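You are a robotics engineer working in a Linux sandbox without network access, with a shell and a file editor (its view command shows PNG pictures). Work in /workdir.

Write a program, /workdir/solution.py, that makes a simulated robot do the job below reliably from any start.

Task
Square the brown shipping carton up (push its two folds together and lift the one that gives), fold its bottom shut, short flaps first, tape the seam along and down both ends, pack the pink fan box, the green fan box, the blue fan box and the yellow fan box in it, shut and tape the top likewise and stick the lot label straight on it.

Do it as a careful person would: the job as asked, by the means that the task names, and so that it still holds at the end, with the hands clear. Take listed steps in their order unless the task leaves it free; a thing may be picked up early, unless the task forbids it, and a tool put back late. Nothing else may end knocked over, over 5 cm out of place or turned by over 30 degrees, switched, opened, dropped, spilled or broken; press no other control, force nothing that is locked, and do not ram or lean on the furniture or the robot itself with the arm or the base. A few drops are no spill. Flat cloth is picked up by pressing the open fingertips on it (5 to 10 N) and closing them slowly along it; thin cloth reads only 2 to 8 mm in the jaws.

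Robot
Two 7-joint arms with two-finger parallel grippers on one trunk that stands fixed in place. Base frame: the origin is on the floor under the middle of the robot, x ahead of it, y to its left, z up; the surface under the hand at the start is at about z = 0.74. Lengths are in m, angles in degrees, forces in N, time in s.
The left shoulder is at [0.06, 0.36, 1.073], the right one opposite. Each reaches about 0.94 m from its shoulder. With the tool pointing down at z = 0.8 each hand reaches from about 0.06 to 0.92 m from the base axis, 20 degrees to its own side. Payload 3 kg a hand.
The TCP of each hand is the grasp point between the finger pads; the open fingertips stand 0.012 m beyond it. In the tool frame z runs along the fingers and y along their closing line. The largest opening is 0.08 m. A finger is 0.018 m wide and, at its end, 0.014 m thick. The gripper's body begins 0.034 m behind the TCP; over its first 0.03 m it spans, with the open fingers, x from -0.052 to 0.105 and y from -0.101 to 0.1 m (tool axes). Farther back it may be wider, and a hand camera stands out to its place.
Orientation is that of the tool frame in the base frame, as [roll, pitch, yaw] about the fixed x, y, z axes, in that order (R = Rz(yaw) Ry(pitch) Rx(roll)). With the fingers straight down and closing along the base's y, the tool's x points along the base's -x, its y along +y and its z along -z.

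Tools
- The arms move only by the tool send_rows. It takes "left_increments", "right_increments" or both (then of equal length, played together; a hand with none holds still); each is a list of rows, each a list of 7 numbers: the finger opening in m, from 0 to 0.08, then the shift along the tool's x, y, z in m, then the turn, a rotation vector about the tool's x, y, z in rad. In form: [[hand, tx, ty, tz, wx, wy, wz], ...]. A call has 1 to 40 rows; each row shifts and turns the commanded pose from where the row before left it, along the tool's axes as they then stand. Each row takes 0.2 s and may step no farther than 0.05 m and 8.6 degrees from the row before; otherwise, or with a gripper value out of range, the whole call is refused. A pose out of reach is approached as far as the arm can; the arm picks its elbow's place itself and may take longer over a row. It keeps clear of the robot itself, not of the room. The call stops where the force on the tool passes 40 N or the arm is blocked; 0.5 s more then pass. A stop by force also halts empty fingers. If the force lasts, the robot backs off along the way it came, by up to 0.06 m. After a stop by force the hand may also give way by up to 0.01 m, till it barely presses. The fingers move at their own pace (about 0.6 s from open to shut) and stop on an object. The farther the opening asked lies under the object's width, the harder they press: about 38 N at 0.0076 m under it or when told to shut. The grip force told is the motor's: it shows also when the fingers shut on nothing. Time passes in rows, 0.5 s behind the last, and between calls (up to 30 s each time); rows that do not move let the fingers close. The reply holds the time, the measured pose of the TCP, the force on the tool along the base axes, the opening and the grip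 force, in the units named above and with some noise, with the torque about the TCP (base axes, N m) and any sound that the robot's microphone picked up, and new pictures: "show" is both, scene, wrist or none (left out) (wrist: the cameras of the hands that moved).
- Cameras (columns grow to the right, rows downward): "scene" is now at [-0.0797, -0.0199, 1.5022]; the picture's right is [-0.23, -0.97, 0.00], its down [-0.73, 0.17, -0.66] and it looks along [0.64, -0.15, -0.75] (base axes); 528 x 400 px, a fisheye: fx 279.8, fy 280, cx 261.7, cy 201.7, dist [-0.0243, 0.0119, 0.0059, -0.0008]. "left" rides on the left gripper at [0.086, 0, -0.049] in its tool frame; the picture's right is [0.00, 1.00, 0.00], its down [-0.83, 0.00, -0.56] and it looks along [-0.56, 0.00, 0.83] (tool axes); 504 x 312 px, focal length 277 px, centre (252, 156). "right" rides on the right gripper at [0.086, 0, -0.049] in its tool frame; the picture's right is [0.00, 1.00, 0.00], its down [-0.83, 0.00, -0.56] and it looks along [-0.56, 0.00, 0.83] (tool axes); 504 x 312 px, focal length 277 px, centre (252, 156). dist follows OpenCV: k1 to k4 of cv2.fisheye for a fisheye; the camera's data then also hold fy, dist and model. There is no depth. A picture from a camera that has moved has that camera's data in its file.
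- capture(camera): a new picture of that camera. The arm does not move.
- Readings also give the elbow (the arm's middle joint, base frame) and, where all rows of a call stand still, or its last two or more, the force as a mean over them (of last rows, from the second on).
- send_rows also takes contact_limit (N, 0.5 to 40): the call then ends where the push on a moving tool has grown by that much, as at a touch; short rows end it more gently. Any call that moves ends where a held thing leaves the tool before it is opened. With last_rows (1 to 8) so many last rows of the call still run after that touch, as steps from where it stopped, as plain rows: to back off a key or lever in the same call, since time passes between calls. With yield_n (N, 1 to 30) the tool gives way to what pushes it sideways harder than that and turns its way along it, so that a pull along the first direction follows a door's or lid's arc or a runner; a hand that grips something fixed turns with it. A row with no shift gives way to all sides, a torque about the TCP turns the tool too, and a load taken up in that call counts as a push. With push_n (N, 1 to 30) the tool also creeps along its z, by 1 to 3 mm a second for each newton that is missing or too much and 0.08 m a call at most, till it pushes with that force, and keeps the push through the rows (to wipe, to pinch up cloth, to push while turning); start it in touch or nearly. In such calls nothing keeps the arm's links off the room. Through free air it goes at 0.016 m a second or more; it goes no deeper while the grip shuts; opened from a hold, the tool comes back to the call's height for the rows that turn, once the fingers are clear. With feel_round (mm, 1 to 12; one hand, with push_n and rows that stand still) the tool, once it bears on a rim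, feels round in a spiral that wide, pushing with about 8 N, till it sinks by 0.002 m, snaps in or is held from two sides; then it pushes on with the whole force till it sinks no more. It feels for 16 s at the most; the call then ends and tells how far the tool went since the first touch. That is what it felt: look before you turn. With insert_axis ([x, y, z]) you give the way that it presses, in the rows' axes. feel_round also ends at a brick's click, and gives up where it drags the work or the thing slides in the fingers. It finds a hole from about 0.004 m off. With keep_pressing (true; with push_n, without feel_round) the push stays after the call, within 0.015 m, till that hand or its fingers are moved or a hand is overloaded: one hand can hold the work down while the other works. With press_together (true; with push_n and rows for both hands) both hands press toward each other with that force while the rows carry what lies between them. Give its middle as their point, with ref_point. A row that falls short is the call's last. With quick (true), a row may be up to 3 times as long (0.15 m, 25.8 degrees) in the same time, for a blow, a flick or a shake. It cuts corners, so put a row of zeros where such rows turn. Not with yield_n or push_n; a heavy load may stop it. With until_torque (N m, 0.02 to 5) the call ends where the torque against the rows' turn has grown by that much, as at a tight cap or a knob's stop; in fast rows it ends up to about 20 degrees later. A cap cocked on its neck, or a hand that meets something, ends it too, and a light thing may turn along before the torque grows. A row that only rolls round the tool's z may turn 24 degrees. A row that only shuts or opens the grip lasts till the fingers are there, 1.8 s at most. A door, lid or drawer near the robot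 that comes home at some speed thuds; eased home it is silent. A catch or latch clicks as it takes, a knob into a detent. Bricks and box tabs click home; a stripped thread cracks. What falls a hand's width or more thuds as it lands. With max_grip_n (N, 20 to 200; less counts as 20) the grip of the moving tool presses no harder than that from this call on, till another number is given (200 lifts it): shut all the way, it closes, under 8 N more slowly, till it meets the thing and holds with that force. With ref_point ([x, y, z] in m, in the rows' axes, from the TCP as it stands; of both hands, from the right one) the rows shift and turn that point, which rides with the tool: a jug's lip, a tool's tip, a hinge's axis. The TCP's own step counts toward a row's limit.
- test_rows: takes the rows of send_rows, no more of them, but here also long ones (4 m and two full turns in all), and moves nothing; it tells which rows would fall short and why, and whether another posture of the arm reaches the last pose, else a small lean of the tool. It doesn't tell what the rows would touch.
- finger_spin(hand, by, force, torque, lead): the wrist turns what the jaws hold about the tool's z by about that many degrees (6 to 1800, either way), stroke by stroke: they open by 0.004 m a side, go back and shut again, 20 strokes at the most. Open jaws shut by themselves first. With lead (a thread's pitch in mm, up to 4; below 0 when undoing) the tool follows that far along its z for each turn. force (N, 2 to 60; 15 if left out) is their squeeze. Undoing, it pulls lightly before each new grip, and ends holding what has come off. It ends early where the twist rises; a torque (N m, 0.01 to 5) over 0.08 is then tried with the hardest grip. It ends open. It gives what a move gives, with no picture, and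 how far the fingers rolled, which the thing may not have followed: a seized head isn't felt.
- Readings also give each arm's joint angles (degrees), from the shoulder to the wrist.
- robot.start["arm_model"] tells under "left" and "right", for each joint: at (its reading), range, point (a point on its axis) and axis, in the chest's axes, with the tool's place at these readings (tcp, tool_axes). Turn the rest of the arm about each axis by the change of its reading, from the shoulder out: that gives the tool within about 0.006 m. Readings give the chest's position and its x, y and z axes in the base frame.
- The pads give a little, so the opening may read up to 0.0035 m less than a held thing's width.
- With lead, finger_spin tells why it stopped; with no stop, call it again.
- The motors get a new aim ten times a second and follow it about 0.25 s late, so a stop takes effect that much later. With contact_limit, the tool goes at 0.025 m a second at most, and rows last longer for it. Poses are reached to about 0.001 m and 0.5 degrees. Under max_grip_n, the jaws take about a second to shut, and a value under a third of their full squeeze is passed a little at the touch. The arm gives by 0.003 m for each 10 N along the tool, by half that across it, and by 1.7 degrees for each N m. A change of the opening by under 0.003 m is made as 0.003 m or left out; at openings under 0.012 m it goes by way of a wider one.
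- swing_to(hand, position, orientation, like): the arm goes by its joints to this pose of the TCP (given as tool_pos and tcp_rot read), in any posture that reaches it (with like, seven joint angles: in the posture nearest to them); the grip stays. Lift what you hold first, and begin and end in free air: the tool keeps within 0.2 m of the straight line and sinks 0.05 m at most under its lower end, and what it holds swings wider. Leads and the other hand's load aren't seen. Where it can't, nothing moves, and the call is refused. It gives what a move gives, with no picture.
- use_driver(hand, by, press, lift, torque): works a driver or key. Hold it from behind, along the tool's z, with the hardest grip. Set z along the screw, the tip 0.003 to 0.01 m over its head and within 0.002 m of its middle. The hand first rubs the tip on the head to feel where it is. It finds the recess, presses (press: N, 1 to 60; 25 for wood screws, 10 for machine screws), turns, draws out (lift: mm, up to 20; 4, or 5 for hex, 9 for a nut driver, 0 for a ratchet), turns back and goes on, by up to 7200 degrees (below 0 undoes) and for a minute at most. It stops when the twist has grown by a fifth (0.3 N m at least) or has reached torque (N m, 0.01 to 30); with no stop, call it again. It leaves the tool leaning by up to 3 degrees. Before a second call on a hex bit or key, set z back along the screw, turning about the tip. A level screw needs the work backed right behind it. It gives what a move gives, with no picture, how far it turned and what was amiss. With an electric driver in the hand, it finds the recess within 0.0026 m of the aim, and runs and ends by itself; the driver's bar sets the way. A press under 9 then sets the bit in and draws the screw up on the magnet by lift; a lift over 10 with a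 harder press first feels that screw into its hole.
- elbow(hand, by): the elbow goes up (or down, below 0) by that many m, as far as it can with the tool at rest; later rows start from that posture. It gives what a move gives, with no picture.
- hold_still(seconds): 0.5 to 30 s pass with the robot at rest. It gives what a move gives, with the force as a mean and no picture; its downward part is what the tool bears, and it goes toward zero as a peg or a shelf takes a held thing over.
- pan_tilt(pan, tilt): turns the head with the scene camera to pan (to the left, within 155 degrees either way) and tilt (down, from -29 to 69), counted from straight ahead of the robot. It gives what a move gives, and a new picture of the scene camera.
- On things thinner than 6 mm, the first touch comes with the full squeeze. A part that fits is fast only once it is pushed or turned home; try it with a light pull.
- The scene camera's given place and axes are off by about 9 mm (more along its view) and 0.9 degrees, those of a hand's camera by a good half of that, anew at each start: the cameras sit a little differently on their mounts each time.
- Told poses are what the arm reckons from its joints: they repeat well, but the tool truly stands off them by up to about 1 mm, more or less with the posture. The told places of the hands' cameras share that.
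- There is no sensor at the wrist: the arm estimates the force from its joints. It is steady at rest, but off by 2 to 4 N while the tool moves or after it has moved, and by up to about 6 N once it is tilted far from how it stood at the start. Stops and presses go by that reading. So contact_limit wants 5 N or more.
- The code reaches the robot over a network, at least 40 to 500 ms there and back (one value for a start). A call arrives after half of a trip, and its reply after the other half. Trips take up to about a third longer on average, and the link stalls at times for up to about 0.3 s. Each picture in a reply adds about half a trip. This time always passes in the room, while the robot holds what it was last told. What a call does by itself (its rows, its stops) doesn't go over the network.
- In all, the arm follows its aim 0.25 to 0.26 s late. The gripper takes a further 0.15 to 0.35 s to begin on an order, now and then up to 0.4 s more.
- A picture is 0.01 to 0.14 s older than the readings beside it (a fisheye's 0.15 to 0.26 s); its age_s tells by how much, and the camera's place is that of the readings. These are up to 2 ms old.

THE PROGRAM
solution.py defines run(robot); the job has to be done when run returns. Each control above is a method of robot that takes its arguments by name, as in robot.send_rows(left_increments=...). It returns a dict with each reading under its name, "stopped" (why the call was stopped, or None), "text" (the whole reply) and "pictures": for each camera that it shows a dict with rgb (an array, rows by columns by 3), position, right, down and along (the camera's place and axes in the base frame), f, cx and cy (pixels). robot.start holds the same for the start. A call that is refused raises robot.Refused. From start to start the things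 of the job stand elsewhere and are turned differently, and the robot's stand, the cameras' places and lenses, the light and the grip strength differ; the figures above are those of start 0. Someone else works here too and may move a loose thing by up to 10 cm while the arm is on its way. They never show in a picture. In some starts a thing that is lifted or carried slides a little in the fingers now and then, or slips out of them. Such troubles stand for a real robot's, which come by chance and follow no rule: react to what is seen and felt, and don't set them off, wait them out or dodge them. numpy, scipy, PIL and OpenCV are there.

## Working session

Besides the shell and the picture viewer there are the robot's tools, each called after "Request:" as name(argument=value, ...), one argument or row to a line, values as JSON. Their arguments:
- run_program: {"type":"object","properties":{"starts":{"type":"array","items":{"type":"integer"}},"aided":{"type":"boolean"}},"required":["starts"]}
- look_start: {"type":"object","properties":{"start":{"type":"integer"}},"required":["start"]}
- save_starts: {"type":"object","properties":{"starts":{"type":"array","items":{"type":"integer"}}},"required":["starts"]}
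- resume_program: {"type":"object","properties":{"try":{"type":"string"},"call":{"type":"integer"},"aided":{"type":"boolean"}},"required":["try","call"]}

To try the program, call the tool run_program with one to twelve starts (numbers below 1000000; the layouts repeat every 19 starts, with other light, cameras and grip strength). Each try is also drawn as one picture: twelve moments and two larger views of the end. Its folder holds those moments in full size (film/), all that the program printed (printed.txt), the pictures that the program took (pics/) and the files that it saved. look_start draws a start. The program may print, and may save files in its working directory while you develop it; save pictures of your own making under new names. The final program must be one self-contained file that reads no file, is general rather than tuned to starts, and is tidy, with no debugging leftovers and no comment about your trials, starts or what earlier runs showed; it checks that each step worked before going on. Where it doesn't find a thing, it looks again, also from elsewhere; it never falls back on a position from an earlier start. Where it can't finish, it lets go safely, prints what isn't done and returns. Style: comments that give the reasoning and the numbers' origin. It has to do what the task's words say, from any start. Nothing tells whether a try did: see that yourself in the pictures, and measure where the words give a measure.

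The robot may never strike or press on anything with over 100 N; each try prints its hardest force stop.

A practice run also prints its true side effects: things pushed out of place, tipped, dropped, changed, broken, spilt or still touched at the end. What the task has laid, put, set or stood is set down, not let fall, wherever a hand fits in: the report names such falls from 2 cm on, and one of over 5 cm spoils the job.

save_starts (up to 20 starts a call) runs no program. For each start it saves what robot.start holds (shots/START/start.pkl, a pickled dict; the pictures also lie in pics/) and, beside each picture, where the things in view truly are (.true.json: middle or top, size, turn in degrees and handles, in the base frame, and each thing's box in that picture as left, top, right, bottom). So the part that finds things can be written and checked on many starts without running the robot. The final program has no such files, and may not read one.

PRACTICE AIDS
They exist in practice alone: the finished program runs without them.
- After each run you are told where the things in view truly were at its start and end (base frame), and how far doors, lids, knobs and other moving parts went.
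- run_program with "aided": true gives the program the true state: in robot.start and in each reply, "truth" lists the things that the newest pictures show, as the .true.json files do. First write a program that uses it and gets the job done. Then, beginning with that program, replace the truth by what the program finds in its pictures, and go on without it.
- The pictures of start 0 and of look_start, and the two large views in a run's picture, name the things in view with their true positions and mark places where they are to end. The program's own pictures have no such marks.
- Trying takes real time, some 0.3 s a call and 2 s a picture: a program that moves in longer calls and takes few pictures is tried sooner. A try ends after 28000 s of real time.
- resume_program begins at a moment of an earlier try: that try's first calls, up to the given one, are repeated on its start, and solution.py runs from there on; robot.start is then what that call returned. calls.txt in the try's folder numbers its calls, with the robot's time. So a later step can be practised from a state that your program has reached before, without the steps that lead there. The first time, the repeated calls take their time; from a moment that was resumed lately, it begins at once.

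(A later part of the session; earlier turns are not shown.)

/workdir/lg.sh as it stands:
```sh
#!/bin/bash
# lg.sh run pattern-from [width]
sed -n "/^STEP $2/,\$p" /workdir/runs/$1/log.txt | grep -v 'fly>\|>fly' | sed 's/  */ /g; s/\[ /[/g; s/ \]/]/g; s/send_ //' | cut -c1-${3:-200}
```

```bash
cd /workdir && sed -n 150,305p src/e_poses.py
```

```text
    return tip_at(tip + normal * (0.002 + off), R, 0.06, -EDGE if angle < 65 else EDGE)


def holding(spot, stance, along, angle, off=0.0):
    """The left hand astride the seam, leaning out of the gun's way, a finger on each long flap as these stand at an angle.

    Fingers that had to slide on the flaps would jam them like an arch or drag the carton along. So the hand turns and
    shuts to keep each finger on one point of its flap, 0.074 from the hinge and 0.023 before or behind the hand's middle.
    """
    across = HINGE_ACROSS - 0.074 * sind(angle)
    middle, e, _ = axes(spot, LEVELS[stance][2] + 0.074 * cosd(angle) + off)
    away = -heading(spot[2] + bearing((across, 0.023)))
    return tip_at(middle + e * along, frame(leaning(away, 40), away), min(0.08, 2 * math.hypot(across, 0.023)), -EDGE)


def standing_by(spot, stance):
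    """Where the left hand waits while the gun passes. It leans in line with its arm, for an unmistakable posture."""
    middle, e, f = axes(spot, LEVELS[stance][2] + 0.06)
    point = middle + e * 0.02 - f * 0.18
    away = heading(bearing(point - SHOULDER["left"]))
    return tip_at(point, frame(leaning(away, 28), away), 0.08, -EDGE)


# The jaws hold the gun's handle; a `hold` is the gun's pitch in them and the TCP's x and z in the gun's frame.
NOMINAL_HOLD = (85, -0.1255, 0)  # the handle's tail then just swings past the palm
NOSE, ROLLER, ROLLER_RADIUS = np.array([0.1535, -0.017, -0.029]), np.array([0.1415, -0.0505, 0]), 0.012
# The tape sticks under 4 N, but the handle pries the jaws open at 0.032 N m per N of grip. Going up an end, the gun's
# weight helps, the more the farther it leans over the carton; going down, it would hinder. So each end gets a strip that
# starts low on it. CLIMB has the roller's depths, the leans at which the gun's side plate clears the edge, and shares of
# the angle by which the hand turns against the gun. That keeps growing, as pried jaws press only while they open.
CLIMB = (0.051, 11.5, 0.3), (0.051, 11.5, 0.6), (0.042, 14.3, 0.85), (0.035, 16.8, 0.92), (0.025, 20, 0.97), (0.008, 21, 1)
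STEEP = -70  # the gun's pitch at the corner
ON_SEAM = ROLLER_RADIUS - 0.004  # the flaps give by about this much


def gun_holding(hold):
    return Pose(np.array([hold[1], -0.017, hold[2]]), rot(Y, -hold[0]) @ down(0), 0.0)


def pivoting(spot, hold, pitch):
    """The hand on the handle while the gun, nose on the table, is pitched up and turns in the loose jaws.

    Part of the turn comes from leaning the hand, which saves reach; but the more the gun then leans, the more it droops.
    """
    def hand(pitch, share):
        lean, lever = max(0, pitch - 15) * share, gun_holding(hold).position - NOSE
        return Pose(place(rot(Y, pitch - lean) @ lever + NOSE + Z * GUN_Z, spot), down(spot[2], lean), 0.0)

    shares = np.arange(0.2, 0.55, 0.05)
    return hand(pitch, next((s for s in shares if posture("right", *hand(hold[0], s).moved(Z * 0.06)[:2])[1] >= 4), shares[-1]))


def rolling(spot, stance, hold, along, height, pitch, push=0):
    """The gun's roller at a place by the seam, pressing down with `push`. At a pitch of 0 its nose points along e."""
    middle, e, f = axes(spot, LEVELS[stance][2] + height)
    gun, hand = rot(f, pitch) @ np.column_stack([e, Z, f]), gun_holding(hold)
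    lever = gun @ (ROLLER - hand.position)
    # Measured give in m per N: the arm's and the card's, and the wrist's across the long lever of the gun.
    soft = np.cross(f, unit(lever))
    return Pose(middle + e * along - lever - push * (0.0007 * Z + 0.0029 * soft * soft[2]), gun @ hand.R, 0.0)


def righting(gun, pitch):
    """The hand's way from a fallen gun's handle, gripped at a pitch, till the gun stands on its nose, leaning to the shoulder."""
    def nose_height(R):
        return -NOSE[2] * abs(R[2, 2]) + ROLLER_RADIUS * math.hypot(*R[2, :2])

    start, way = Pose(gun.carrying(ROLLER), gun.R, 0.0), []
    leaning_back = rot(heading(bearing(SHOULDER["right"] - start.position) + 90), 15)
    upright = start._replace(R=leaning_back @ rot(Z, bearing(gun.R[:, 1]) - 90) @ rot(Y, 90))
    for share in np.linspace(0, 1, 16):
        R, hand = between(start, upright, share).R, gun_holding((pitch + (NOMINAL_HOLD[0] - pitch) * share, *NOMINAL_HOLD[1:]))
        position = start.position + Z * (nose_height(R) - nose_height(gun.R)) + R @ (hand.position - ROLLER)
        way.append(Pose(np.maximum(position, (0, -1, TABLE + 0.022)), R @ hand.R, 0.0))
    return way


def waiting(work):
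    """Where the gun's nose hangs between strips: low over the open table beyond the right end, well in from its edge."""
    return np.array([work[0] + 0.16, work[1] - 0.29, 35])


def showing(work):
    """The left camera looks along the waiting gun's plate, which then hides nothing."""
    nose = waiting(work)
    return {"left": gaze(axes(shifted(nose, -0.055), 0.92)[0], nose[2] - 90, 0.38, 29),
            "right": pivoting(shifted(nose, *-NOSE[:2]), NOMINAL_HOLD, NOMINAL_HOLD[0]).moved(Z * 0.05)}


def gun_approach(spot, stance, hold):
    """From the right, over the raised flaps, to beside the left end.

    It passes nearer the robot, to stay in reach, and ends farther from it, to let the left hand in.
    """
    way = (-0.27, 0.06, -75, -0.07), (-0.15, 0.08, -55, 0.06), (0, 0.08, -55, 0), (0.17, 0.075, -60, 0), (0.19, 0.01, -72, -0.07)
    return [rolling(spot, stance, hold, *key).moved(-nearer * axes(spot)[2]) for *key, nearer in way]


def gun_turning(work, hold):
    """The waiting gun turns to face the right end, the way that the wrist's last joint allows."""
    return [rolling((*waiting(work)[:2] - [0.04, 0], work[2] + turn), UPRIGHT, hold, 0, -0.04, -85) for turn in (90, 180)]


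def up_the_end(spot, stance, hold, grip):
    """The roller's way up the end at the spot's head, which gives by 0.003, and over the seam.

    4 N take 3 degrees of the wrist's give, and a grip of 21 N has to be pried by 17 degrees more. At the top the push is
    eased and the roller lifted, since pried jaws would leave it behind the edge.
    """
    gun, most = partial(rolling, spot, stance, hold), np.interp(grip, (21, 25, 36), (22, 16, 9))
    path = []
    for depth, lean, share in (*CLIMB, (*CLIMB[-1][:2], 0)):
        pose = gun(HALF_LENGTH + ROLLER_RADIUS - 0.003, -depth, lean - 90)
        path.append(pose._replace(R=rot(axes(spot)[2], -most * share) @ pose.R))
    return [*path, gun(0.137, 0.012, STEEP), gun(0.128, 0.026, STEEP), gun(0.11, 0.026, STEEP)]


# A `grip` on a fan box: camera at its tail (0) or head (180), TCP beyond its middle, lean, TCP's height.
PACKING_GRIPS = [(flip, 0.018, 0, 0.771) for flip in (0, 180)]
OTHER_GRIPS = [(flip, offset, lean, z) for lean in (0, 12, -12, 24, -24) for z in (0.771, 0.776)
               for offset in (0.016, -0.016, 0.034, -0.034) for flip in (0, 180)]


def on_box(spot, grip):
    flip, offset, lean, z = grip
    return Pose(np.append(spot[:2], z) + heading(spot[2] + flip) * offset, down(spot[2] + flip, lean), 0.066)


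def box_holding(values):
    """The hand in a box's frame: the TCP beyond its middle, the TCP's height, and how far the box has tilted."""
    return on_box((0, 0, 0), (0, values[0], values[2], values[1]))


def with_label(tip, direction, slope, opening):
    """Fingers along a direction and sloping down, one above and one below the label; the camera is on their right."""
    return tip_at(tip, frame(leaning(direction, 90 - slope), np.cross(direction, Z)), opening)


def peeling(label, pulled, opening=0.0):
    """Pinches the label 0.015 in from its loose end and peels it at 50 degrees; `pulled` is below 0 on the way in."""
    middle, u, _ = axes(label, LABEL_Z + 0.006)
    way = u if pulled < 0 else u * (1 - cosd(50)) + Z * sind(50)
    return with_label(middle - u * (LABEL_HALF[0] - 0.015) + way * pulled, u, 36 + min(6, max(0, pulled * 400)), opening)


LABEL_ACROSS = 0.043  # the middle of the far top flap, where the leaflet shows the label


def laying(spot, along, height, opening=0.0):
    middle, e, f = axes(spot, LEVELS[UPRIGHT][2] + height)
    return with_label(middle + f * LABEL_ACROSS + e * along, -e, 55, opening)


def dabbing(spot, along, height, lean=25):
    middle, e, f = axes(spot, LEVELS[UPRIGHT][2] + height)
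    return tip_at(middle + f * LABEL_ACROSS + e * along, frame(leaning(e, lean), -e), 0.03, EDGE)
```

```bash
cd /workdir && cat lq.sh gl.sh; cat dbg.py | head -120
```

```text
#!/bin/bash
# lq.sh run step [width]: the log without joints and box fits
./lg.sh $1 $2 400 | sed 's/ J\[[^]]*\]//g; s/ | true/ |/; s/^ //; s/ (the readings.*//' | grep -v "^FIT \(pink\|green\|blue\|yellow\) \['p..._s'\]" | grep -v '^\(File\|~\|\^\|raise\|try\|self\.\|hold =\)' | sed -E 's/ [a-z_]+>/ /; s/\b(bbf|btf|fbf|ftf|lbf|ltf|rbf|rtf|rw|bw)=-?0\.[0-9] //g' | cut -c1-${3:-200}
#!/bin/bash
for r in runs/$1_*; do echo "== $r"; grep -h "FALLEN\|LETGO\|STOP\|DRAW\|RIGHT\|MAKEWAY\|elbow\|REFUSED\|SHORT\|BACK\|DROP\|TROUBLE" $r/log.txt | grep -v "as much as was asked\|lift_elbow" | sed 's/; the commanded.*//; s/stopped in //; s/(right hand)//; s/the force on the tool //; s/send_ //; s/(the readings.*//; s/ handle \[[^]]*\]//; s/ \[\[[^]]*\]\]//' | uniq | cut -c1-${2:-170} | head -${3:-30}; done


# ---- development only
import sys, pickle, os, base64, traceback, time
np.set_printoptions(precision=4, suppress=True, linewidth=200)
_log = None
def LOG(*a):
    print(*a, file=_log, flush=True)
_n = [0]
def _wrap(cls, name):
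    def deco(f):
        orig = getattr(cls, name); setattr(cls, name, lambda self, *a, **k: f(orig, self, *a, **k))
    return deco
def _truth(rig):
    t = rig.readings.get('truth') or []
    return {x['name']: x for x in (t['things'] if isinstance(t, dict) else t)}
_T = {}; _P = [0]
@_wrap(Rig, 'picture')
def _(orig, self, name):
    p = orig(self, name); R = self.readings
    tag = f"p{_n[0]:03d}_{name}"; _n[0] += 1
    pickle.dump(dict(name=name, data=p.data, joints={h: self.joints(h) for h in HANDS}, opening={h: self.opening(h) for h in HANDS},
                     pose={h: tuple(self.pose(h)) for h in HANDS}, truth=R.get('truth'), clock=R['clock'],
                     cams={n: (c.cast, c.error.copy()) for n, c in self.cameras.items()}), open(tag + '.pkl', 'wb'))
    _P[0] = self.pose('right'); p.tag = tag; _T.update(_truth(self))
    return p
@_wrap(Rig, 'call')
def _(orig, self, control, **k):
    try: r = orig(self, control, **k)
    except Refused as e:
        LOG('  REFUSED', control, e); raise
    if control != 'capture':
        fr = [f for f in traceback.extract_stack() if f.name not in ('_', '<lambda>', '<genexpr>', 'move', 'go', 'swing', 'call', 'grip', 'wait')][-2:]
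        hs = [h for h in HANDS if h + '_increments' in k or k.get('hand') == h or control == 'hold_still']
        LOG(f"  {r['clock']:.1f} {control[:5]} {fr[0].name}>{fr[1].name}:{fr[1].lineno}", *[f"{h[0].upper()} {np.round(r[h + '_tool_pos'], 3)} F{np.round(r[h + '_contact_force']).astype(int)} o{r[h + '_opening']:.3f} J{np.round(r[h + '_joint angles']).astype(int)}" for h in hs],
            str(r.get('heard', ''))[:90], ('G%.0f' % r[hs[0] + '_finger_force']) if hs and 'max_grip_n' in k else '', 'STOP ' + r['stopped'] if r['stopped'] else '', *[f'SHORT {key} {r[key]}' for key in r if 'out of reach' in key])
        if control == 'swing_to':
            h = k['hand']; d = np.linalg.norm(r[h + '_elbow'] - arm_points(h, k["like"])[0]); u = unlike(self.joints(h), np.array(k['like']))
            if d > 0.04 or u > 30: LOG('     ODD elbow', round(d, 2), 'unlike', round(u), 'like', np.round(k['like']).astype(int))
        if SNAP and any(w in fr[0].name + fr[1].name for w in SNAP):
            keep = dict(self.readings); c = self.robot.capture(camera='scene'); t = {x['name']: x for x in c.get('truth') or []}; self.readings = keep
            cv2.imwrite(f"s{r['clock']:06.1f}.png", c['pictures']['scene']['rgb'][:, :, ::-1]); T = t.get('brown shipping carton', {})
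            LOG('     SNAP', T.get('centre'), T.get('yaw'), *[f"{''.join(w[0] for w in n[22:].split())}={x['now']:.0f}" for n, x in sorted(t.items()) if 'now' in x and n.split()[-1] == 'flap' and n.split()[3] in ('front', 'back') and x['now'] > 10 and abs(x['now'] - 90) > 0.7])
    return r
SNAP = ()
_fit = fit
def fit(things, pictures, *a, **k):
    _fit(things, pictures, *a, **k)
    for t in things:
        name = {'card': 'brown shipping carton', 'gun': 'red tape gun', 'white': 'lot label'}.get(t.colour, t.colour + ' fan box'); T = _T.get(name, {})
        extra = ' '.join(f"{''.join(w[0] for w in n[22:].split())}={x['now']}" for n, x in sorted(_T.items()) if 'now' in x and t.colour == 'card')
        if t.colour == 'gun' and len(t.values) == 3 and t.spread[0] > 1 and T:
            P = _P[0]; c, h = (np.array(T['centre']) - P.position) @ P.R, (np.array(T['handles'][0]) - P.position) @ P.R
            a = math.degrees(math.atan2((c - h)[2], -(c - h)[0])); m = -(rot(Y, -a) @ down(0) @ c)
            extra = f'TRUEHOLD {a:.1f} {m[0]:.4f} {m[2]:.4f}'
        LOG('FIT', t.colour, [getattr(p, 'tag', '')[:6] for p in pictures][:3], t.values.round(4), f'm{t.match:.2f} n{t.evidence}', '| true', T.get('centre'), T.get('yaw'), T.get('tilt'), extra)
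@_wrap(Job, 'let_go')
def _(orig, self):
    LOG('LETGO', traceback.format_exc().strip().splitlines()[-1][-200:], [f'{f.name}:{f.lineno}' for f in traceback.extract_tb(sys.exc_info()[2])][1:4]); orig(self)
def run(robot):
    global _log
    _log = open('log.txt', 'w')
    job = Job(robot); steps = job.steps(); first = 0
    if RESUME:
        first, state, cams, aims = pickle.loads(base64.b64decode(RESUME))
        job.__dict__.update(state); job.gun_home = job.gun if job.gun_home is None else job.gun_home; job.stance = job.stance and Stance(*job.stance)
        for n, (cast, error) in cams.items(): job.rig.cameras[n].cast, job.rig.cameras[n].error = cast, error
        for h in HANDS: job.rig.aim[h] = job.rig.aim[h].opened(aims[h])
    for i, (name, step) in enumerate(steps):
        if i < first: continue
        pickle.dump((job.rig.readings['clock'], (i, {k: tuple(v) if isinstance(v, Stance) else v for k, v in job.__dict__.items() if k not in ("rig", "pictures", "put_back")}, {n: (c.cast, c.error) for n, c in job.rig.cameras.items()}, {h: job.rig.aim[h].opening for h in HANDS})), open(f'state{i}.pkl', 'wb'))
        if i >= UNTIL: break
        LOG('STEP', i, name, job.rig.readings['clock'], 'cpu', round(time.process_time()), 'carton', job.carton, 'work', job.work)
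        try: job.attempt(step) if hasattr(job, 'attempt') else step()
        except Trouble as e:
            LOG('TROUBLE', e); print('TROUBLE in', i, name, ':', e)
            return
    print('all steps done', job.rig.readings['clock'])
def TRUE_ROLLER(job, spot, tag=''):
    rig = job.rig; keep = dict(rig.readings); c = rig.robot.capture(camera='scene'); t = {x['name']: x for x in c.get('truth') or []}
    cv2.imwrite(f"s{keep['clock']:06.1f}.png", c['pictures']['scene']['rgb'][:, :, ::-1])
    if 'red tape gun' not in t: t.update({x['name']: x for x in rig.robot.capture(camera='right').get('truth') or []})
    if 'red tape gun' not in t: return LOG('   gun not seen')
    g = t['red tape gun']; m, e, f = axes(spot, LEVELS[job.stance][2]); C, H = np.array(g['centre']), np.array(g['handles'][0])
    d = C - H; a = math.degrees(math.atan2(d[2], d @ e)) - 10.66; u, v = e * cosd(a) + Z * sind(a), -e * sind(a) + Z * cosd(a)
    side = (d @ f) / 0.093; r = C + 0.1415 * u - 0.0505 * v + f * side * 0.1415 - m; T = t.get('brown shipping carton', {})
    LOG(f'     ROLLER {tag} along {r @ e:.4f} h {r[2]:.4f} across {r @ f:.4f} lean {a + 90:.1f} side {math.degrees(side):.0f}', T.get('centre'), T.get('yaw'), T.get('tilt'))
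def TRUE_CARTON(job, tag=''):
    rig = job.rig; c = rig.robot.capture(camera='scene'); t = {x['name']: x for x in c.get('truth') or []}
    cv2.imwrite(f"s{rig.readings['clock']:06.1f}.png", c['pictures']['scene']['rgb'][:, :, ::-1])
    T = t.get('brown shipping carton')
    if not T: return LOG('   not seen')
    m, e, f = axes(job.carton); d = np.array(T['centre']) - m; off = d @ f
    LOG(f"     CARTON {tag} along {d @ e:.4f} across {off - np.sign(off) * 0.0868:.4f} z {d[2]} yaw {wrap(T['yaw'] - job.carton[2], 180):.1f} tilt {T['tilt']}",
        *[f"{''.join(w[0] for w in n[22:].split())}={x['now']:.1f}" for n, x in sorted(t.items()) if 'now' in x and n.split()[-1] == 'flap' and n.split()[3] in ('front', 'back')])

def TRUE_SPOT(job):
    rig = job.rig; c = rig.robot.capture(camera='scene'); t = {x['name']: x for x in c.get('truth') or []}
    T = t['brown shipping carton']; yaw = job.carton[2] + wrap(T['yaw'] - job.carton[2], 180)
    s = np.array([*T['centre'][:2], yaw]); m, e, f = axes(s)
    sg = np.sign((np.array(T['centre'][:2]) - job.carton[:2]) @ f[:2])
    s[:2] -= f[:2] * sg * 0.0868
    return s
_ffg = find_fallen_gun
def find_fallen_gun(pictures, roll):
    T = _T.get('red tape gun', {})
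    try: g = _ffg(pictures, roll)
    except Trouble: LOG('FALLEN not found', roll, T.get('centre')); raise
    LOG('FALLEN', [p.tag for p in pictures][:1], g.position.round(3), 'handle', g.carrying(np.array([-0.0915, -0.0172, 0])).round(3), 'z', g.R[:, 2].round(2), '| true', T.get('centre'), T.get('handles'), T.get('yaw'), T.get('tilt'))
    return g
_pd = plan_shove
def plan_shove(*a):
    p, s = _pd(*a); LOG('DRAW', p.position.round(3), p.R[:, 2].round(2), s.round(2)); return p, s
_pr = plan_righting
def plan_righting(*a):
    w = _pr(*a); LOG('RIGHT', w[0].position.round(3), w[0].R[:, 2].round(2), w[0].R[:, 0].round(2)); return w
_pm = plan_making_way
def plan_making_way(*a):
    r = _pm(*a); LOG('MAKEWAY', r); return r
```

```bash
cd /workdir && cat src/c_rig.py; cat off.py
```

```text
# ---------------------------------------------------------------- moving the robot

class Pose(NamedTuple):
    """A hand's place, orientation and opening; an opening of None stays as it is."""
    position: np.ndarray
    R: np.ndarray
    opening: float = None

    def moved(self, shift):
        return self._replace(position=self.position + shift)

    def raised(self, z):
        return self.moved(Z * (z - self.position[2]))

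    def opened(self, opening):
        return self._replace(opening=opening)

    def carrying(self, points):
        """Points of the pose's own frame in the base frame."""
        return points @ self.R.T + self.position


def tip_at(point, R, opening, x=0.0, y=0.0):
    """The pose that puts a point (x, y) of the plane of the fingertips at `point`."""
    return Pose(point - R @ [x, y, 0.012], R, opening)


def increment(start, goal):
    """The row that leads from one pose to another."""
    spin = Rotation.from_matrix(start.R.T @ goal.R).as_rotvec()
    opening = start.opening if goal.opening is None else goal.opening
    return [float(value) for value in (opening, *((goal.position - start.position) @ start.R), *spin)]


def between(start, goal, share):
    opening, *row = increment(start, goal)
    shift, spin = np.reshape(row, (2, 3)) * share
    return Pose(start.position + start.R @ shift, start.R @ cv2.Rodrigues(spin)[0], opening)


# Among the things a hand sinks by no more than this a row: with the stop's delay, a blow then stays under 85 N.
SINK = 0.011


class Touched(Trouble):
    """The arm, or a hand with a contact limit, has met something."""


class Dropped(Trouble):
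    """What a hand held has left it."""


class FellShort(Trouble):
    """An arm has come to the end of its reach or of a joint."""


class Refused(Trouble):
    """The robot has not taken a call."""


class Rig:
    """The robot's calls, in terms of poses in the base frame."""

    def __init__(self, robot):
        self.robot, self.readings = robot, dict(robot.start)
        self.aim = {hand: self.pose(hand) for hand in HANDS}
        self.cameras = {name: Camera(name) for name in ("scene", *HANDS)}

    def call(self, control, **arguments):
        try:
            reply = getattr(self.robot, control)(**arguments)
        except self.robot.Refused as refusal:
            raise Refused(f"the robot refused a call ({refusal})") from None
        self.readings.update(reply, heard=reply.get("heard") or "")
        return reply

    def pose(self, hand):
        R = Rotation.from_euler("xyz", self.readings[hand + "_tcp_rot"], degrees=True).as_matrix()
        return Pose(np.array(self.readings[hand + "_tool_pos"]), R, min(0.08, max(0.0, self.opening(hand))))

    def opening(self, hand):
        return self.readings[hand + "_opening"]

    def joints(self, hand):
        return np.array(self.readings[hand + "_joint angles"])

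    def force(self, hand):
        return np.array(self.readings[hand + "_contact_force"])

    def wait(self, seconds):
        self.call("hold_still", seconds=seconds)

    def move(self, left=None, right=None, step=0.04, turn=7.5, loose=False, **options):
        """Straight moves through poses, both hands' in step, by at most `step` m and `turn` degrees a row.

        Any stop is trouble, except with `loose` that something has left the jaws.
        """
        paths = {hand: [path] if isinstance(path, Pose) else list(path)
                 for hand, path in zip(HANDS, (left, right)) if path is not None}
        poses = {hand: [self.aim[hand]] for hand in paths}
        for i in range(max(map(len, paths.values()))):
            legs = {hand: (poses[hand][-1], path[min(i, len(path) - 1)]) for hand, path in paths.items()}
            sizes = [np.linalg.norm(np.reshape(increment(*leg)[1:], (2, 3)), axis=1) for leg in legs.values()]
            sinking = [start.position[2] - goal.position[2] for start, goal in legs.values() if goal.position[2] < 1.05]
            count = max(1, math.ceil(max(*np.max(sizes, 0) / [step, math.radians(turn)], max(sinking, default=0) / SINK) - 1e-6))
            for hand, leg in legs.items():
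                poses[hand] += [between(*leg, (k + 1) / count) for k in range(count)]
        while len(poses[hand]) > 1:
            rows = {hand + "_increments": [increment(*pair) for pair in zip(way, way[1:41])] for hand, way in poses.items()}
            reply = self.call("send_rows", **rows, **options)
            stop = reply["stopped"] or next((key for key in reply if "out of reach" in key), None)
            row = re.search(r"row (\d+)", stop or "")
            poses = {hand: way[min(int(row[1]) if row else 40, len(way) - 1):] for hand, way in poses.items()}
            for hand, way in poses.items():
                self.aim[hand] = self.pose(hand).opened(way[0].opening) if stop else way[0]
            if stop and loose and "left the tool" in stop:
                return self.move(**poses, step=step, turn=turn, loose=loose, **options)
            if stop:
                kinds = {"as much as was asked": Touched, "blocked": Touched, "left the tool": Dropped, "out of reach": FellShort}
                raise next((kinds[words] for words in kinds if words in stop), Trouble)(f"a move ended early ({stop})")

    def grip(self, hand, opening, force=200):
        """Opens or shuts the fingers, with at most this force, and gives the opening they come to."""
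        self.move(**{hand: [self.aim[hand].opened(opening)] * 6}, max_grip_n=force, loose=True)
        return self.opening(hand)

    def swing(self, hand, pose, like):
        """Goes through free air to a pose, in the posture most like some joint angles, and tells if it got there.

        Where the way to that posture is barred the robot takes any other one, so the elbow's place is checked.
        """
        def go(position, R, joints):
            if abs(joints[1]) < 8:  # over an upright upper arm, a turned third joint would later lean the elbow sideways
                joints = np.array([joints[0] + joints[2], joints[1] * cosd(joints[2]), 0, *joints[3:]])
            angles = Rotation.from_matrix(R).as_euler("xyz", degrees=True)
            try:
                reply = self.call("swing_to", hand=hand, position=position.tolist(), orientation=angles.tolist(), like=joints.tolist())
            except Refused:
                return False
            self.aim[hand] = self.pose(hand).opened(self.aim[hand].opening)
            if reply["stopped"]:
                raise Trouble(f"the {hand} arm was stopped: {reply['stopped']}")
            return np.linalg.norm(reply[hand + "_elbow"] - arm_points(hand, joints)[0]) < 0.12

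        like = min((joints for joints, _ in postures(hand, pose.position, pose.R)), key=partial(unlike, like), default=like)
        if go(pose.position, pose.R, like):
            return True
        # A wide change of the wrist strays too far from the straight line, so it is made in stages: with a stop half way,
        # fingers down, or with the sixth joint at 23 degrees, where the TCP lies on the axis that the wrist then turns about.
        ends, half_way = np.array([self.pose(hand).position, pose.position]), (like + self.joints(hand)) / 2
        middle = np.append(ends.mean(0)[:2], ends[:, 2].max() + 0.03)
        stops = [(middle, down(yaw), joints) for yaw in range(0, 360, 15) for joints, _ in postures(hand, middle, down(yaw))[:1]]
        if any(go(*stop) and go(pose.position, pose.R, like) for stop in sorted(stops, key=lambda stop: unlike(stop[2], half_way))[:3]):
            return True
        for wrist in (self.joints(hand), (like + self.joints(hand)) / 2, like):
            joints = np.append(self.joints(hand)[:4], (wrist[4], 23, wrist[6]))
            *_, tcp, frames = arm_points(hand, joints)
            if tcp[2] > max(ends[:, 2].min() - 0.03, 1.06):
                go(tcp, frames[6], joints)
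        return go(pose.position, pose.R, like)

    def lift_elbow(self, hand):
        """Rows let the elbow drift sideways, where the other arm needs the room; this sets it upright again."""
        with contextlib.suppress(Refused):
            self.call("elbow", hand=hand, by=0.3)

    def picture(self, name):
        data = self.call("capture", camera=name)["pictures"][name]
        robot = [arm_spheres(hand, self.joints(hand)) for hand in HANDS] + [hand_spheres(*self.pose(hand)) for hand in HANDS]
        return Picture(self.cameras[name], data, np.concatenate(robot))
from S import *
import pickle,glob,json
np.set_printoptions(precision=4, suppress=True, linewidth=200)
def start_pics(s):
    st=pickle.load(open(f'/workdir/shots/{s}/start.pkl','rb'))
    sp=np.concatenate([arm_spheres(h,st[h+'_joint angles']) for h in HANDS]+[hand_spheres(np.array(st[h+'_tool_pos']),down(0),0.08) for h in HANDS])
    return {n:Picture(Camera(n),d,sp) for n,d in st['pictures'].items()}
def run_pics(d,cams=None,sel='*'):
    cams=cams or {n:Camera(n) for n in('scene','left','right')}; out=[]
    for f in sorted(glob.glob(f'{d}/p{sel}_*.pkl')):
        k=pickle.load(open(f,'rb')); sp=np.concatenate([arm_spheres(h,k['joints'][h]) for h in HANDS]+[hand_spheres(*k['pose'][h]) for h in HANDS])
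        p=Picture(cams[k['name']],k['data'],sp); p.k=k; p.tag=f.split('/')[-1][:-4]; t=k['truth'] or []
        p.truth={x['name']:x for x in (t['things'] if isinstance(t,dict) else t)}; out.append(p)
    return out,cams
def draw(p,things,sc=2,extra=(),crop=None,edges=True):
    im=cv2.resize(p.data['rgb'][:,:,::-1],None,fx=sc,fy=sc,interpolation=cv2.INTER_CUBIC)
    cl=cv2.resize(p.clear,None,fx=sc,fy=sc,interpolation=cv2.INTER_NEAREST); im[cl==0]=im[cl==0]*0.6
    T=lambda uv:np.int32(((uv+0.5)*sc-0.5)*8)
    for t in things:
        for q in t.quads():
            r=(q[:,None]+(np.roll(q,-1,0)-q)[:,None]*np.arange(4)[:,None]/4).reshape(-1,3); cv2.polylines(im,[T(p.project(r))],True,(255,255,0),1,cv2.LINE_AA,3)
        if edges and t.colour!='dark':
            n,E=outline(t,p,0.006)
            if E:
                for uv in E[4]: cv2.circle(im,tuple(int(v) for v in T(uv)),8,(0,0,255),-1,cv2.LINE_AA,3)
    for P in extra: cv2.polylines(im,[T(p.project(P))],False,(0,255,0),1,cv2.LINE_AA,3)
    if crop: im=im[int(crop[1]*sc):int(crop[3]*sc),int(crop[0]*sc):int(crop[2]*sc)]
    cv2.putText(im,getattr(p,'tag',''),(3,14),0,0.5,(0,255,255),1)
    return im
def mont(ims,cols,out='/workdir/v/a.png'):
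    H=max(i.shape[0] for i in ims);W=max(i.shape[1] for i in ims); rows=-(-len(ims)//cols); M=np.zeros((rows*H,cols*W,3),np.uint8)
    for k,i in enumerate(ims): M[k//cols*H:k//cols*H+i.shape[0],k%cols*W:k%cols*W+i.shape[1]]=i
    cv2.imwrite(out,M)
def load(run,*nums):
    """pictures by number, with the cameras as they were known then"""
    out=[]
    for n in nums:
        f=glob.glob(f'/workdir/runs/{run}/p{n:03d}_*.pkl')[0]; k=pickle.load(open(f,'rb'))
        c=Camera(k['name']); c.cast,c.error=k['cams'][k['name']]
        sp=np.concatenate([arm_spheres(h,k['joints'][h]) for h in HANDS]+[hand_spheres(*k['pose'][h]) for h in HANDS])
        p=Picture(c,k['data'],sp); p.k=k; p.tag=f.split('/')[-1][:-4]; t=k['truth'] or []
        p.truth={x['name']:x for x in (t['things'] if isinstance(t,dict) else t)}; out.append(p)
    return out
```

```bash
cd /workdir && grep -n "LETGO" runs/131_start114/log.txt | cut -c1-60; awk '/LETGO Dropped/{f=1} f' runs/131_start114/log.txt | grep -v "^FIT \(pink\|green\|blue\|yellow\)" | sed 's/ J\[[^]]*\]//g' | grep -v "outlooks\|park>" | head -50 | cut -c1-260
```

```text
207:LETGO <run_path>.Dropped: a move ended early (stopped in
304:LETGO un_path>.Trouble: a move ended early (stopped in r
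349:LETGO <run_path>.Trouble: the tape gun was not found ['t
388:LETGO <run_path>.Trouble: the tape gun was not found ['t
```

```bash
cd /workdir && awk '/LETGO Dropped/{f++} f>=2' runs/131_start42/log.txt | grep -v "^FIT \(pink\|green\|blue\|yellow\)" | sed 's/ J\[[^]]*\]//g' | grep -v "outlooks\|park>" | head -60 | cut -c1-260
```

```text
(no output)
```

```bash
cd /workdir && cat > lv.sh <<'EOF'
#!/bin/bash
# lv.sh run from to [width]: log lines without looks
sed -n "$2,$3p" runs/$1/log.txt | grep -v "^FIT \(pink\|green\|blue\|yellow\) \['p..._s'\]" | sed 's/ J\[[^]]*\]//g; s/(the readings.*//; s/; the commanded.*//; s/  */ /g' | grep -v "outlooks>\|park>\|fly>swing" | cut -c1-${4:-240}
EOF
chmod +x lv.sh; ./lv.sh 131_start114 200 312; echo; grep -n "LETGO\|TROUBLE" runs/131_start42/log.txt | cut -c1-60
```

```text
 404.7 send_ measure_hold>fly:1626 L [ 0.548 -0.306 1.092] F[ 0 -1 -2] o0.080 
 407.4 send_ tape>measure_hold:2184 L [0.604 0.007 1.145] F[ 0 -2 -1] o0.080 
FIT gun ['p043_l'] [84.7092 -0.1281 0.002 ] m0.87 n124 | true [0.7, -0.47, 0.94] 34.0 71 TRUEHOLD 85.1 -0.1283 0.0032
FIT card ['p044_s'] [ 0.5768 -0.1815 81.8725 4.1376 90. 48.0758 90. 49.0484] m0.85 n182 | true [0.488, -0.162, 0.876] -99.0 90 bbf=47.6 btf=0.0 bw=92.3 fbf=46.5 ftf=1.3 lbf=90.0 ltf=0.0 lw=87.7 rbf=90.4 rtf=-0.0 rw=87.7
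 411.2 swing tape>fly:1624 L [ 0.401 -0.133 1.1 ] F[ 2 -1 -2] o0.080 
 413.6 send_ tape>fly:1626 L [ 0.4 -0.132 1.004] F[-2 -1 0] o0.080 
 416.6 send_ tape>tape_from_left:2268 R [ 0.514 -0.46 1.251] F[2 0 1] o0.000 thud STOP stopped in row 12 (right hand): the held thing left the tool
LETGO <run_path>.Dropped: a move ended early (stopped in row 12 (right hand): the held thing left the tool
 418.0 send_ attempt>let_go:1653 L [ 0.393 -0.121 1.04 ] F[ 0 -1 -4] o0.080 
 419.1 send_ rise>glide:1610 L [ 0.393 -0.121 1.1 ] F[ 1 1 -3] o0.080 
 429.9 swing measure>fly:1624 L [0.605 0.008 1.145] F[-1 0 0] o0.080 
 432.4 swing measure>fly:1624 R [ 0.543 -0.368 1.146] F[0 0 0] o0.000 
 434.4 send_ measure>fly:1626 L [0.605 0.006 1.145] F[-1 -1 1] o0.080 R [ 0.544 -0.365 1.146] F[-1 0 0] o0.080 
FIT card ['p045_s', 'p046_l', 'p047_r'] [ 0.5777 -0.1599 83.1357 3.8707 95.5443 46.6772 100.0814 49.0754] m0.78 n561 | true [0.491, -0.145, 0.876] -97.0 90 bbf=47.1 btf=0.0 bw=92.3 fbf=45.2 ftf=1.2 lbf=89.5 ltf=0.1 lw=87.7 rbf=90.0 rtf=-0.0
 447.2 send_ rise>glide:1610 L [0.72 0.112 1.1 ] F[ 0 -1 -1] o0.080 
 451.9 send_ rise>glide:1610 L [0.509 0.26 1.1 ] F[ 0 -1 -1] o0.080 
 458.1 send_ rise>glide:1610 L [ 0.382 -0.011 1.101] F[ 0 0 -1] o0.080 
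 467.9 send_ rise>glide:1610 R [ 0.72 -0.382 1.1 ] F[-2 1 -1] o0.080 
 472.3 send_ rise>glide:1610 R [ 0.509 -0.529 1.1 ] F[-2 0 -2] o0.080 
 478.6 send_ rise>glide:1610 R [ 0.382 -0.259 1.1 ] F[ 1 1 -2] o0.080 
FALLEN ['p048_scene'] [ 0.544 -0.355 0.827] handle [ 0.576 -0.32 0.907] z [ 0.74 -0.67 -0. ] | true [0.544, -0.354, 0.827] [[0.578, -0.318, 0.908]] -133.0 90
 511.1 swing topple_gun>fly:1624 R [ 0.534 -0.368 1.1 ] F[-1 -1 1] o0.080 
 516.5 send_ topple_gun>fly:1626 R [ 0.533 -0.365 0.888] F[-2 0 0] o0.000 
 518.6 send_ free_gun>topple_gun:2135 R [ 0.532 -0.366 0.863] F[-2 0 2] o0.000 STOP stopped in row 7 (right hand): the force on the tool changed by as much as was asked
 522.0 send_ free_gun>topple_gun:2136 R [ 0.592 -0.418 0.855] F[-1 0 1] o0.000 
 524.1 send_ rise>glide:1610 R [ 0.592 -0.419 1.099] F[-2 0 -1] o0.000 
 531.9 send_ rise>glide:1610 L [0.719 0.112 1.1 ] F[0 1 0] o0.080 
 536.6 send_ rise>glide:1610 L [0.509 0.259 1.1 ] F[-2 0 -3] o0.080 
 542.8 send_ rise>glide:1610 L [ 0.382 -0.012 1.1 ] F[ 2 0 -2] o0.080 
 553.3 send_ rise>glide:1610 R [ 0.72 -0.382 1.101] F[-1 0 -1] o0.080 
 557.6 send_ rise>glide:1610 R [ 0.508 -0.529 1.1 ] F[ 0 0 -1] o0.080 
 563.9 send_ rise>glide:1610 R [ 0.381 -0.259 1.1 ] F[-1 0 -2] o0.080 
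FALLEN ['p059_scene'] [ 0.637 -0.451 0.766] handle [ 0.73 -0.449 0.759] z [-0.07 -0.02 -1. ] | true [0.637, -0.45, 0.767] [[0.732, -0.447, 0.761]] -168.0 176
RIGHT [ 0.763 -0.442 0.762] [-0.24 -0.05 -0.97] [-0.95 -0.2 0.25]
 597.1 swing recover_gun>fly:1624 R [ 0.743 -0.433 1.099] F[-2 -1 0] o0.080 
 602.5 send_ recover_gun>fly:1626 R [ 0.782 -0.436 0.841] F[-1 0 2] o0.050 
 606.4 send_ recover_gun>take_gun:2098 R [ 0.764 -0.441 0.762] F[-1 0 2] o0.050 
 609.6 send_ recover_gun>take_gun:2099 R [ 0.764 -0.441 0.763] F[-1 1 1] o0.022 G21 
 618.6 send_ recover_gun>take_gun:2101 R [ 0.492 -0.464 1.02 ] F[ 0 1 -4] o0.022 
 620.2 send_ recover_gun>take_gun:2101 R [ 0.438 -0.472 1.019] F[ 0 0 -4] o0.022 
 622.0 send_ recover_gun>take_gun:2102 R [ 0.439 -0.472 1.019] F[ 0 -1 -4] o0.022 G41 
 623.5 send_ recover_gun>take_gun:2103 R [ 0.439 -0.472 1.069] F[-1 -1 -6] o0.022 
 624.4 send_ return_gun>carry:1633 R [ 0.439 -0.472 1.069] F[-1 0 -6] o0.022 
 628.8 send_ return_gun>carry:1637 R [ 0.797 -0.721 1.039] F[ 0 -2 -2] o0.022 
 631.0 send_ recover_gun>return_gun:2197 R [ 0.797 -0.722 1.024] F[ 1 0 -2] o0.022 STOP stopped in row 8 (right hand): the force on the tool changed by as much as was asked
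 632.9 send_ recover_gun>return_gun:2198 R [ 0.796 -0.722 1.024] F[ 0 0 -3] o0.022 G20 
 637.6 send_ recover_gun>return_gun:2199 R [ 0.67 -0.736 0.928] F[-2 0 7] o0.042 STOP stopped in row 21 (right hand): the force on the tool passed its limit at 56 N 
LETGO un_path>.Trouble: a move ended early (stopped in row 21 (right hand): the force on the tool passed its limit at 56 N 
 639.2 send_ attempt>let_go:1653 R [ 0.666 -0.734 0.964] F[0 0 0] o0.034 
 641.1 send_ let_go>withdraw_gun:2211 R [ 0.666 -0.734 0.965] F[-1 -1 2] o0.033 G37 
 642.8 send_ rise>glide:1610 R [ 0.655 -0.729 1.061] F[-1 -1 -3] o0.022 STOP stopped in row 3 (right hand): the held thing left the tool
 643.8 send_ rise>glide:1610 R [ 0.655 -0.729 1.102] F[-1 0 -5] o0.022 
 649.4 swing measure>fly:1624 L [0.6 0.027 1.146] F[-1 -2 -1] o0.080 
 651.2 swing measure>fly:1624 R [ 0.556 -0.346 1.146] F[-1 -2 -4] o0.022 

181:LETGO <run_path>.Dropped: a move ended early (stopped in
351:LETGO <run_path>.Dropped: a move ended early (stopped in
450:LETGO un_path>.Trouble: a move ended early (stopped in r
459:TROUBLE a move ended early (stopped in row 16 (right han
```

```bash
cd /workdir && ./lv.sh 131_start42 345 460 | grep -v "rise>glide"; ./lv.sh 131_start42 175 300 | grep -v "rise>glide" | grep "gun\|FALLEN\|RIGHT" | head -40
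```

```text
 806.3 send_ tape_from_right>start_strip:2259 R [ 0.5 -0.224 1.216] F[ 0 -2 -2] o0.022 
 807.3 send_ tape_from_right>start_strip:2259 R [ 0.5 -0.225 1.213] F[ 0 -2 -2] o0.022 rip 
 810.0 send_ start_strip>release_carton:2244 L [ 0.382 -0.104 0.968] F[ 2 -2 0] o0.054 
 811.5 send_ release_carton>glide:1610 L [ 0.331 -0.146 1.004] F[ 2 -2 1] o0.080 
 815.9 send_ tape>tape_from_right:2288 R [ 0.503 -0.204 1.307] F[-1 -1 -4] o0.022 rip, snap 
 821.1 send_ tape>tape_from_right:2289 R [ 0.616 -0.479 1.081] F[-1 -1 2] o0.000 STOP stopped in row 23 (right hand): the held thing left the tool
LETGO <run_path>.Dropped: a move ended early (stopped in row 23 (right hand): the held thing left the tool
 822.7 send_ attempt>let_go:1653 L [ 0.324 -0.133 1.04 ] F[ 1 -1 2] o0.080 
 824.2 send_ attempt>let_go:1653 R [ 0.613 -0.476 1.121] F[-1 -2 1] o0.000 
 837.7 swing measure>fly:1624 L [0.527 0.006 1.146] F[ 0 -2 0] o0.080 
 839.6 swing measure>fly:1624 R [ 0.486 -0.371 1.145] F[-1 0 -1] o0.000 
 841.9 send_ measure>fly:1626 L [0.526 0.004 1.146] F[2 0 0] o0.080 R [ 0.487 -0.372 1.146] F[-1 0 -1] o0.080 
FIT card ['p081_s', 'p082_l', 'p083_r'] [ 0.5062 -0.179 84.2527 3.5713 92.5816 97.2966 90.9083 89.4346] m0.85 n650 | true [0.42, -0.167, 0.876] -96.0 90 bbf=90.3 btf=2.0 bw=91.6 fbf=90.4 ftf=1.9 lbf=93.2 ltf=0.0 lw=88.4 rbf=91.2 rtf=-0.0 rw
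FALLEN ['p084_scene'] [ 0.474 -0.633 0.767] handle [ 0.434 -0.717 0.761] z [ 0.02 0.06 -1. ] | true [0.475, -0.634, 0.767] [[0.434, -0.72, 0.761]] 74.0 176
RIGHT [ 0.426 -0.75 0.762] [ 0.06 0.23 -0.97] [0.25 0.94 0.24]
 927.7 swing recover_gun>fly:1624 R [ 0.42 -0.768 1.1 ] F[-2 1 -1] o0.080 
 933.2 send_ recover_gun>fly:1626 R [ 0.42 -0.769 0.841] F[0 0 0] o0.050 
 936.5 send_ recover_gun>take_gun:2098 R [ 0.424 -0.757 0.788] F[-1 0 1] o0.050 STOP stopped in row 13 (right hand): the force on the tool changed by as much as was asked
 938.5 send_ recover_gun>take_gun:2106 R [ 0.424 -0.757 0.788] F[-1 0 0] o0.050 G0 
FALLEN ['p095_scene'] [ 0.472 -0.631 0.767] handle [ 0.423 -0.71 0.762] z [ 0.06 0.03 -1. ] | true [0.471, -0.633, 0.767] [[0.423, -0.715, 0.761]] 70.0 176
RIGHT [ 0.411 -0.742 0.762] [ 0.12 0.19 -0.98] [0.34 0.91 0.22]
 1020.8 swing recover_gun>fly:1624 R [ 0.401 -0.757 1.1 ] F[-2 -1 0] o0.080 
 1026.3 send_ recover_gun>fly:1626 R [ 0.403 -0.755 0.84 ] F[-1 -1 1] o0.050 
 1030.3 send_ recover_gun>take_gun:2098 R [ 0.412 -0.741 0.761] F[-2 -1 1] o0.050 
 1033.5 send_ recover_gun>take_gun:2099 R [ 0.412 -0.741 0.761] F[-2 0 1] o0.022 G19 
 1042.2 send_ recover_gun>take_gun:2101 R [ 0.427 -0.518 1.019] F[ 0 0 -4] o0.022 
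 1044.0 send_ recover_gun>take_gun:2101 R [ 0.438 -0.472 1.02 ] F[-1 -1 -4] o0.022 
 1046.0 send_ recover_gun>take_gun:2102 R [ 0.439 -0.472 1.019] F[-1 -1 -4] o0.022 G32 
 1047.5 send_ recover_gun>take_gun:2103 R [ 0.438 -0.472 1.069] F[-1 -1 -4] o0.022 
 1048.5 send_ return_gun>carry:1633 R [ 0.438 -0.472 1.069] F[-1 -1 -4] o0.022 
 1053.2 send_ return_gun>carry:1637 R [ 0.68 -0.51 1.047] F[-2 -1 -5] o0.022 
 1056.0 send_ recover_gun>return_gun:2197 R [ 0.681 -0.509 1.021] F[-1 0 -2] o0.022 STOP stopped in row 9 (right hand): the force on the tool changed by as much as was asked
 1058.0 send_ recover_gun>return_gun:2198 R [ 0.681 -0.51 1.021] F[-1 0 -3] o0.022 G20 
 1062.7 send_ recover_gun>return_gun:2199 R [ 0.527 -0.539 0.928] F[-2 0 6] o0.038 STOP stopped in row 20 (right hand): the force on the tool passed its limit at 49 N 
LETGO un_path>.Trouble: a move ended early (stopped in row 20 (right hand): the force on the tool passed its limit at 49 N 
 1064.3 send_ attempt>let_go:1653 R [ 0.522 -0.538 0.964] F[-2 0 0] o0.031 
 1066.3 send_ let_go>withdraw_gun:2211 R [ 0.522 -0.538 0.964] F[-2 -1 1] o0.030 G31 
 1069.8 send_ return_gun>carry:1633 R [ 0.526 -0.541 1.296] F[-2 -1 -3] o0.022 
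 1076.4 send_ return_gun>carry:1637 R [ 0.683 -0.513 1.043] F[-2 0 -2] o0.022 
 1078.5 send_ withdraw_gun>return_gun:2197 R [ 0.683 -0.513 1.03 ] F[-1 -1 -3] o0.022 STOP stopped in row 7 (right hand): the force on the tool changed by as much as was asked
 1080.4 send_ withdraw_gun>return_gun:2198 R [ 0.683 -0.513 1.03 ] F[-2 -1 -3] o0.022 G19 
 1084.3 send_ withdraw_gun>return_gun:2199 R [ 0.556 -0.534 0.957] F[-2 0 1] o0.025 STOP stopped in row 16 (right hand): the force on the tool passed its limit at 44 N 
TROUBLE a move ended early (stopped in row 16 (right hand): the force on the tool passed its limit at 44 N 
 375.6 send_ pick_gun>take_gun:2102 R [ 0.681 -0.512 1.014] F[-2 -1 -4] o0.022 G32 
 377.2 send_ pick_gun>take_gun:2103 R [ 0.68 -0.512 1.064] F[ 0 0 -5] o0.022 
FALLEN ['p041_scene'] [ 0.517 -0.469 0.792] handle [ 0.427 -0.455 0.775] z [0.16 0.99 0. ] | true [0.516, -0.47, 0.789] [[0.424, -0.454, 0.772]] -10.0 90
 484.4 swing topple_gun>fly:1624 R [ 0.554 -0.475 1.1 ] F[-1 0 0] o0.080 
 489.0 send_ topple_gun>fly:1626 R [ 0.554 -0.475 0.891] F[-1 2 1] o0.000 
 491.4 send_ free_gun>topple_gun:2135 R [ 0.555 -0.475 0.86 ] F[ 0 -2 1] o0.000 STOP stopped in row 9 (right hand): the force on the tool changed by as much as was asked
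 495.0 send_ free_gun>topple_gun:2136 R [ 0.542 -0.554 0.855] F[-1 -1 0] o0.000 
FALLEN ['p052_scene'] [ 0.507 -0.557 0.769] handle [ 0.419 -0.526 0.768] z [-0.01 0.01 1. ] | true [0.507, -0.557, 0.769] [[0.418, -0.524, 0.769]] -31.0 0
RIGHT [ 0.39 -0.509 0.767] [ 0.01 -0.01 -1. ] [-0.87 0.5 -0.01]
 576.9 swing recover_gun>fly:1624 R [ 0.389 -0.508 1.101] F[-2 -1 0] o0.080 
 582.5 send_ recover_gun>fly:1626 R [ 0.39 -0.509 0.846] F[0 1 0] o0.050 
 586.4 send_ recover_gun>take_gun:2098 R [ 0.391 -0.509 0.766] F[-1 1 1] o0.050 
 589.6 send_ recover_gun>take_gun:2099 R [ 0.391 -0.509 0.766] F[-2 0 3] o0.022 G19 
 596.7 send_ recover_gun>take_gun:2101 R [ 0.561 -0.608 1.017] F[-1 -1 -5] o0.022 
 598.7 send_ recover_gun>take_gun:2102 R [ 0.561 -0.608 1.017] F[-1 0 -5] o0.022 G32 
 600.3 send_ recover_gun>take_gun:2103 R [ 0.561 -0.609 1.068] F[-1 1 -5] o0.022 
 601.2 send_ return_gun>carry:1633 R [ 0.561 -0.609 1.067] F[-1 1 -5] o0.022 
 604.0 send_ return_gun>carry:1637 R [ 0.681 -0.513 1.048] F[-2 0 -4] o0.022 
 606.6 send_ recover_gun>return_gun:2197 R [ 0.681 -0.513 1.014] F[-1 0 -4] o0.022 
 608.6 send_ recover_gun>return_gun:2198 R [ 0.681 -0.513 1.015] F[-1 -2 -4] o0.022 G19 
 616.0 send_ recover_gun>return_gun:2199 R [ 0.47 -0.55 0.77] F[-3 -2 8] o0.022 
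 619.3 send_ recover_gun>return_gun:2200 R [ 0.47 -0.55 0.772] F[ 0 -1 1] o0.050 G0 
FIT gun ['p063_r', 'p064_s'] [ 0.5934 -0.5109 10.0725] m0.91 n231 | true [0.593, -0.511, 0.769] 10.0 0 
 637.1 swing sight_gun>fly:1624 R [ 0.473 -0.55 1.1 ] F[-2 -1 0] o0.080 
 641.2 send_ sight_gun>fly:1626 R [ 0.472 -0.549 0.92 ] F[-1 0 1] o0.050 
 642.4 send_ pick_gun>sight_gun:2086 R [ 0.472 -0.55 0.92 ] F[-1 1 1] o0.050 
FIT gun ['p068_r', 'p069_s'] [ 0.5934 -0.5108 10.0556] m0.91 n234 | true [0.593, -0.511, 0.769] 10.0 0 
 646.2 send_ pick_gun>sight_gun:2086 R [ 0.472 -0.55 0.815] F[0 0 0] o0.050 
FIT gun ['p070_r', 'p071_s'] [ 0.5932 -0.5108 10.0148] m0.89 n117 | true [0.593, -0.511, 0.769] 10.0 0 
 649.8 send_ pick_gun>take_gun:2098 R [ 0.472 -0.549 0.769] F[ 0 0 -1] o0.050 
 653.0 send_ pick_gun>take_gun:2099 R [ 0.472 -0.549 0.769] F[ 0 0 -1] o0.022 G19 
 660.6 send_ pick_gun>take_gun:2101 R [ 0.684 -0.511 1.012] F[-2 -1 -4] o0.022 
 662.5 send_ pick_gun>take_gun:2102 R [ 0.684 -0.512 1.012] F[-2 -1 -4] o0.022 G31 
 664.1 send_ pick_gun>take_gun:2103 R [ 0.684 -0.512 1.062] F[-1 0 -5] o0.022 
```

```bash
cd /workdir && ls runs/131_start42 | grep -v "^p[0-9]\|state" | head; ls runs/131_start42/film; cat x80.py; grep -n "GUN\b\|^GUN_Z\|^ROLL" src/d_things.py | head -20
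```

```text
calls.txt
film
film.png
log.txt
pics
printed.txt
solution.py
00_0s.png
01_58s.png
02_120s.png
03_207s.png
04_356s.png
05_429s.png
06_503s.png
07_631s.png
08_760s.png
09_896s.png
10_946s.png
11_1084s.png
def _no(self, gun): raise NoRoom('off')
Job.lay_gun_over = Job.make_way = _no
def exp(job):
    rig = job.rig
    job.measure()
    for turn, pitch, out in DROPS:
        LOG('DROP', turn, pitch)
        try:
            job.fetch()
            job.pick_gun()
            job.measure_hold()
            rig.move(right=[gun_turning(job.work, job.hold)[0],
                            rolling(shifted(job.carton, -out, -0.09, turn), job.stance, job.hold, 0, 0.78 - LEVELS[job.stance][2], pitch)], step=0.02)
            rig.grip('right', 0.06)
            job.put_back = None
        except Trouble as t: LOG('T', t)
        try: raise Trouble('dropped on purpose')
        except Trouble: job.let_go()
        def rec():
            job.measure(); job.recover_gun(); job.measure()
        try: job.attempt(rec)
        except Trouble as t: LOG('TROUBLE', t); return
        LOG('BACK', job.gun_out, job.gun, job.gun_home, job.carton)
DROPS = ((90, -80, 0.21), (90, -100, 0.20), (70, -70, 0.21))
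27:ROLL = np.array([0.036, 0.0105, 0])
28:GUN = np.concatenate([cuboid((-0.152, -0.0258, -0.015), (-0.0265, -0.0062, 0.015)), drum(*ROLL[:2], 0.054, -0.024, 0.024),
30:GUN_Z = 0.769
142:    gun = find(lying("gun", GUN + Z * GUN_Z), picture, table, 0.012, GUN_Z, range(0, 360, 30))
183:            red_parts = np.concatenate([GUN[:6], HUB * [1, 1, -1 if from_below else 1]])
185:            for gain, quads in [(orange, GUN[6:]), (red, red_parts), (steel, PLATE)][:2 + from_below]:
197:    area = sum(np.sum(picture.silhouette(gun_frame(best).carrying(GUN)) * picture.clear) for picture in pictures)
```

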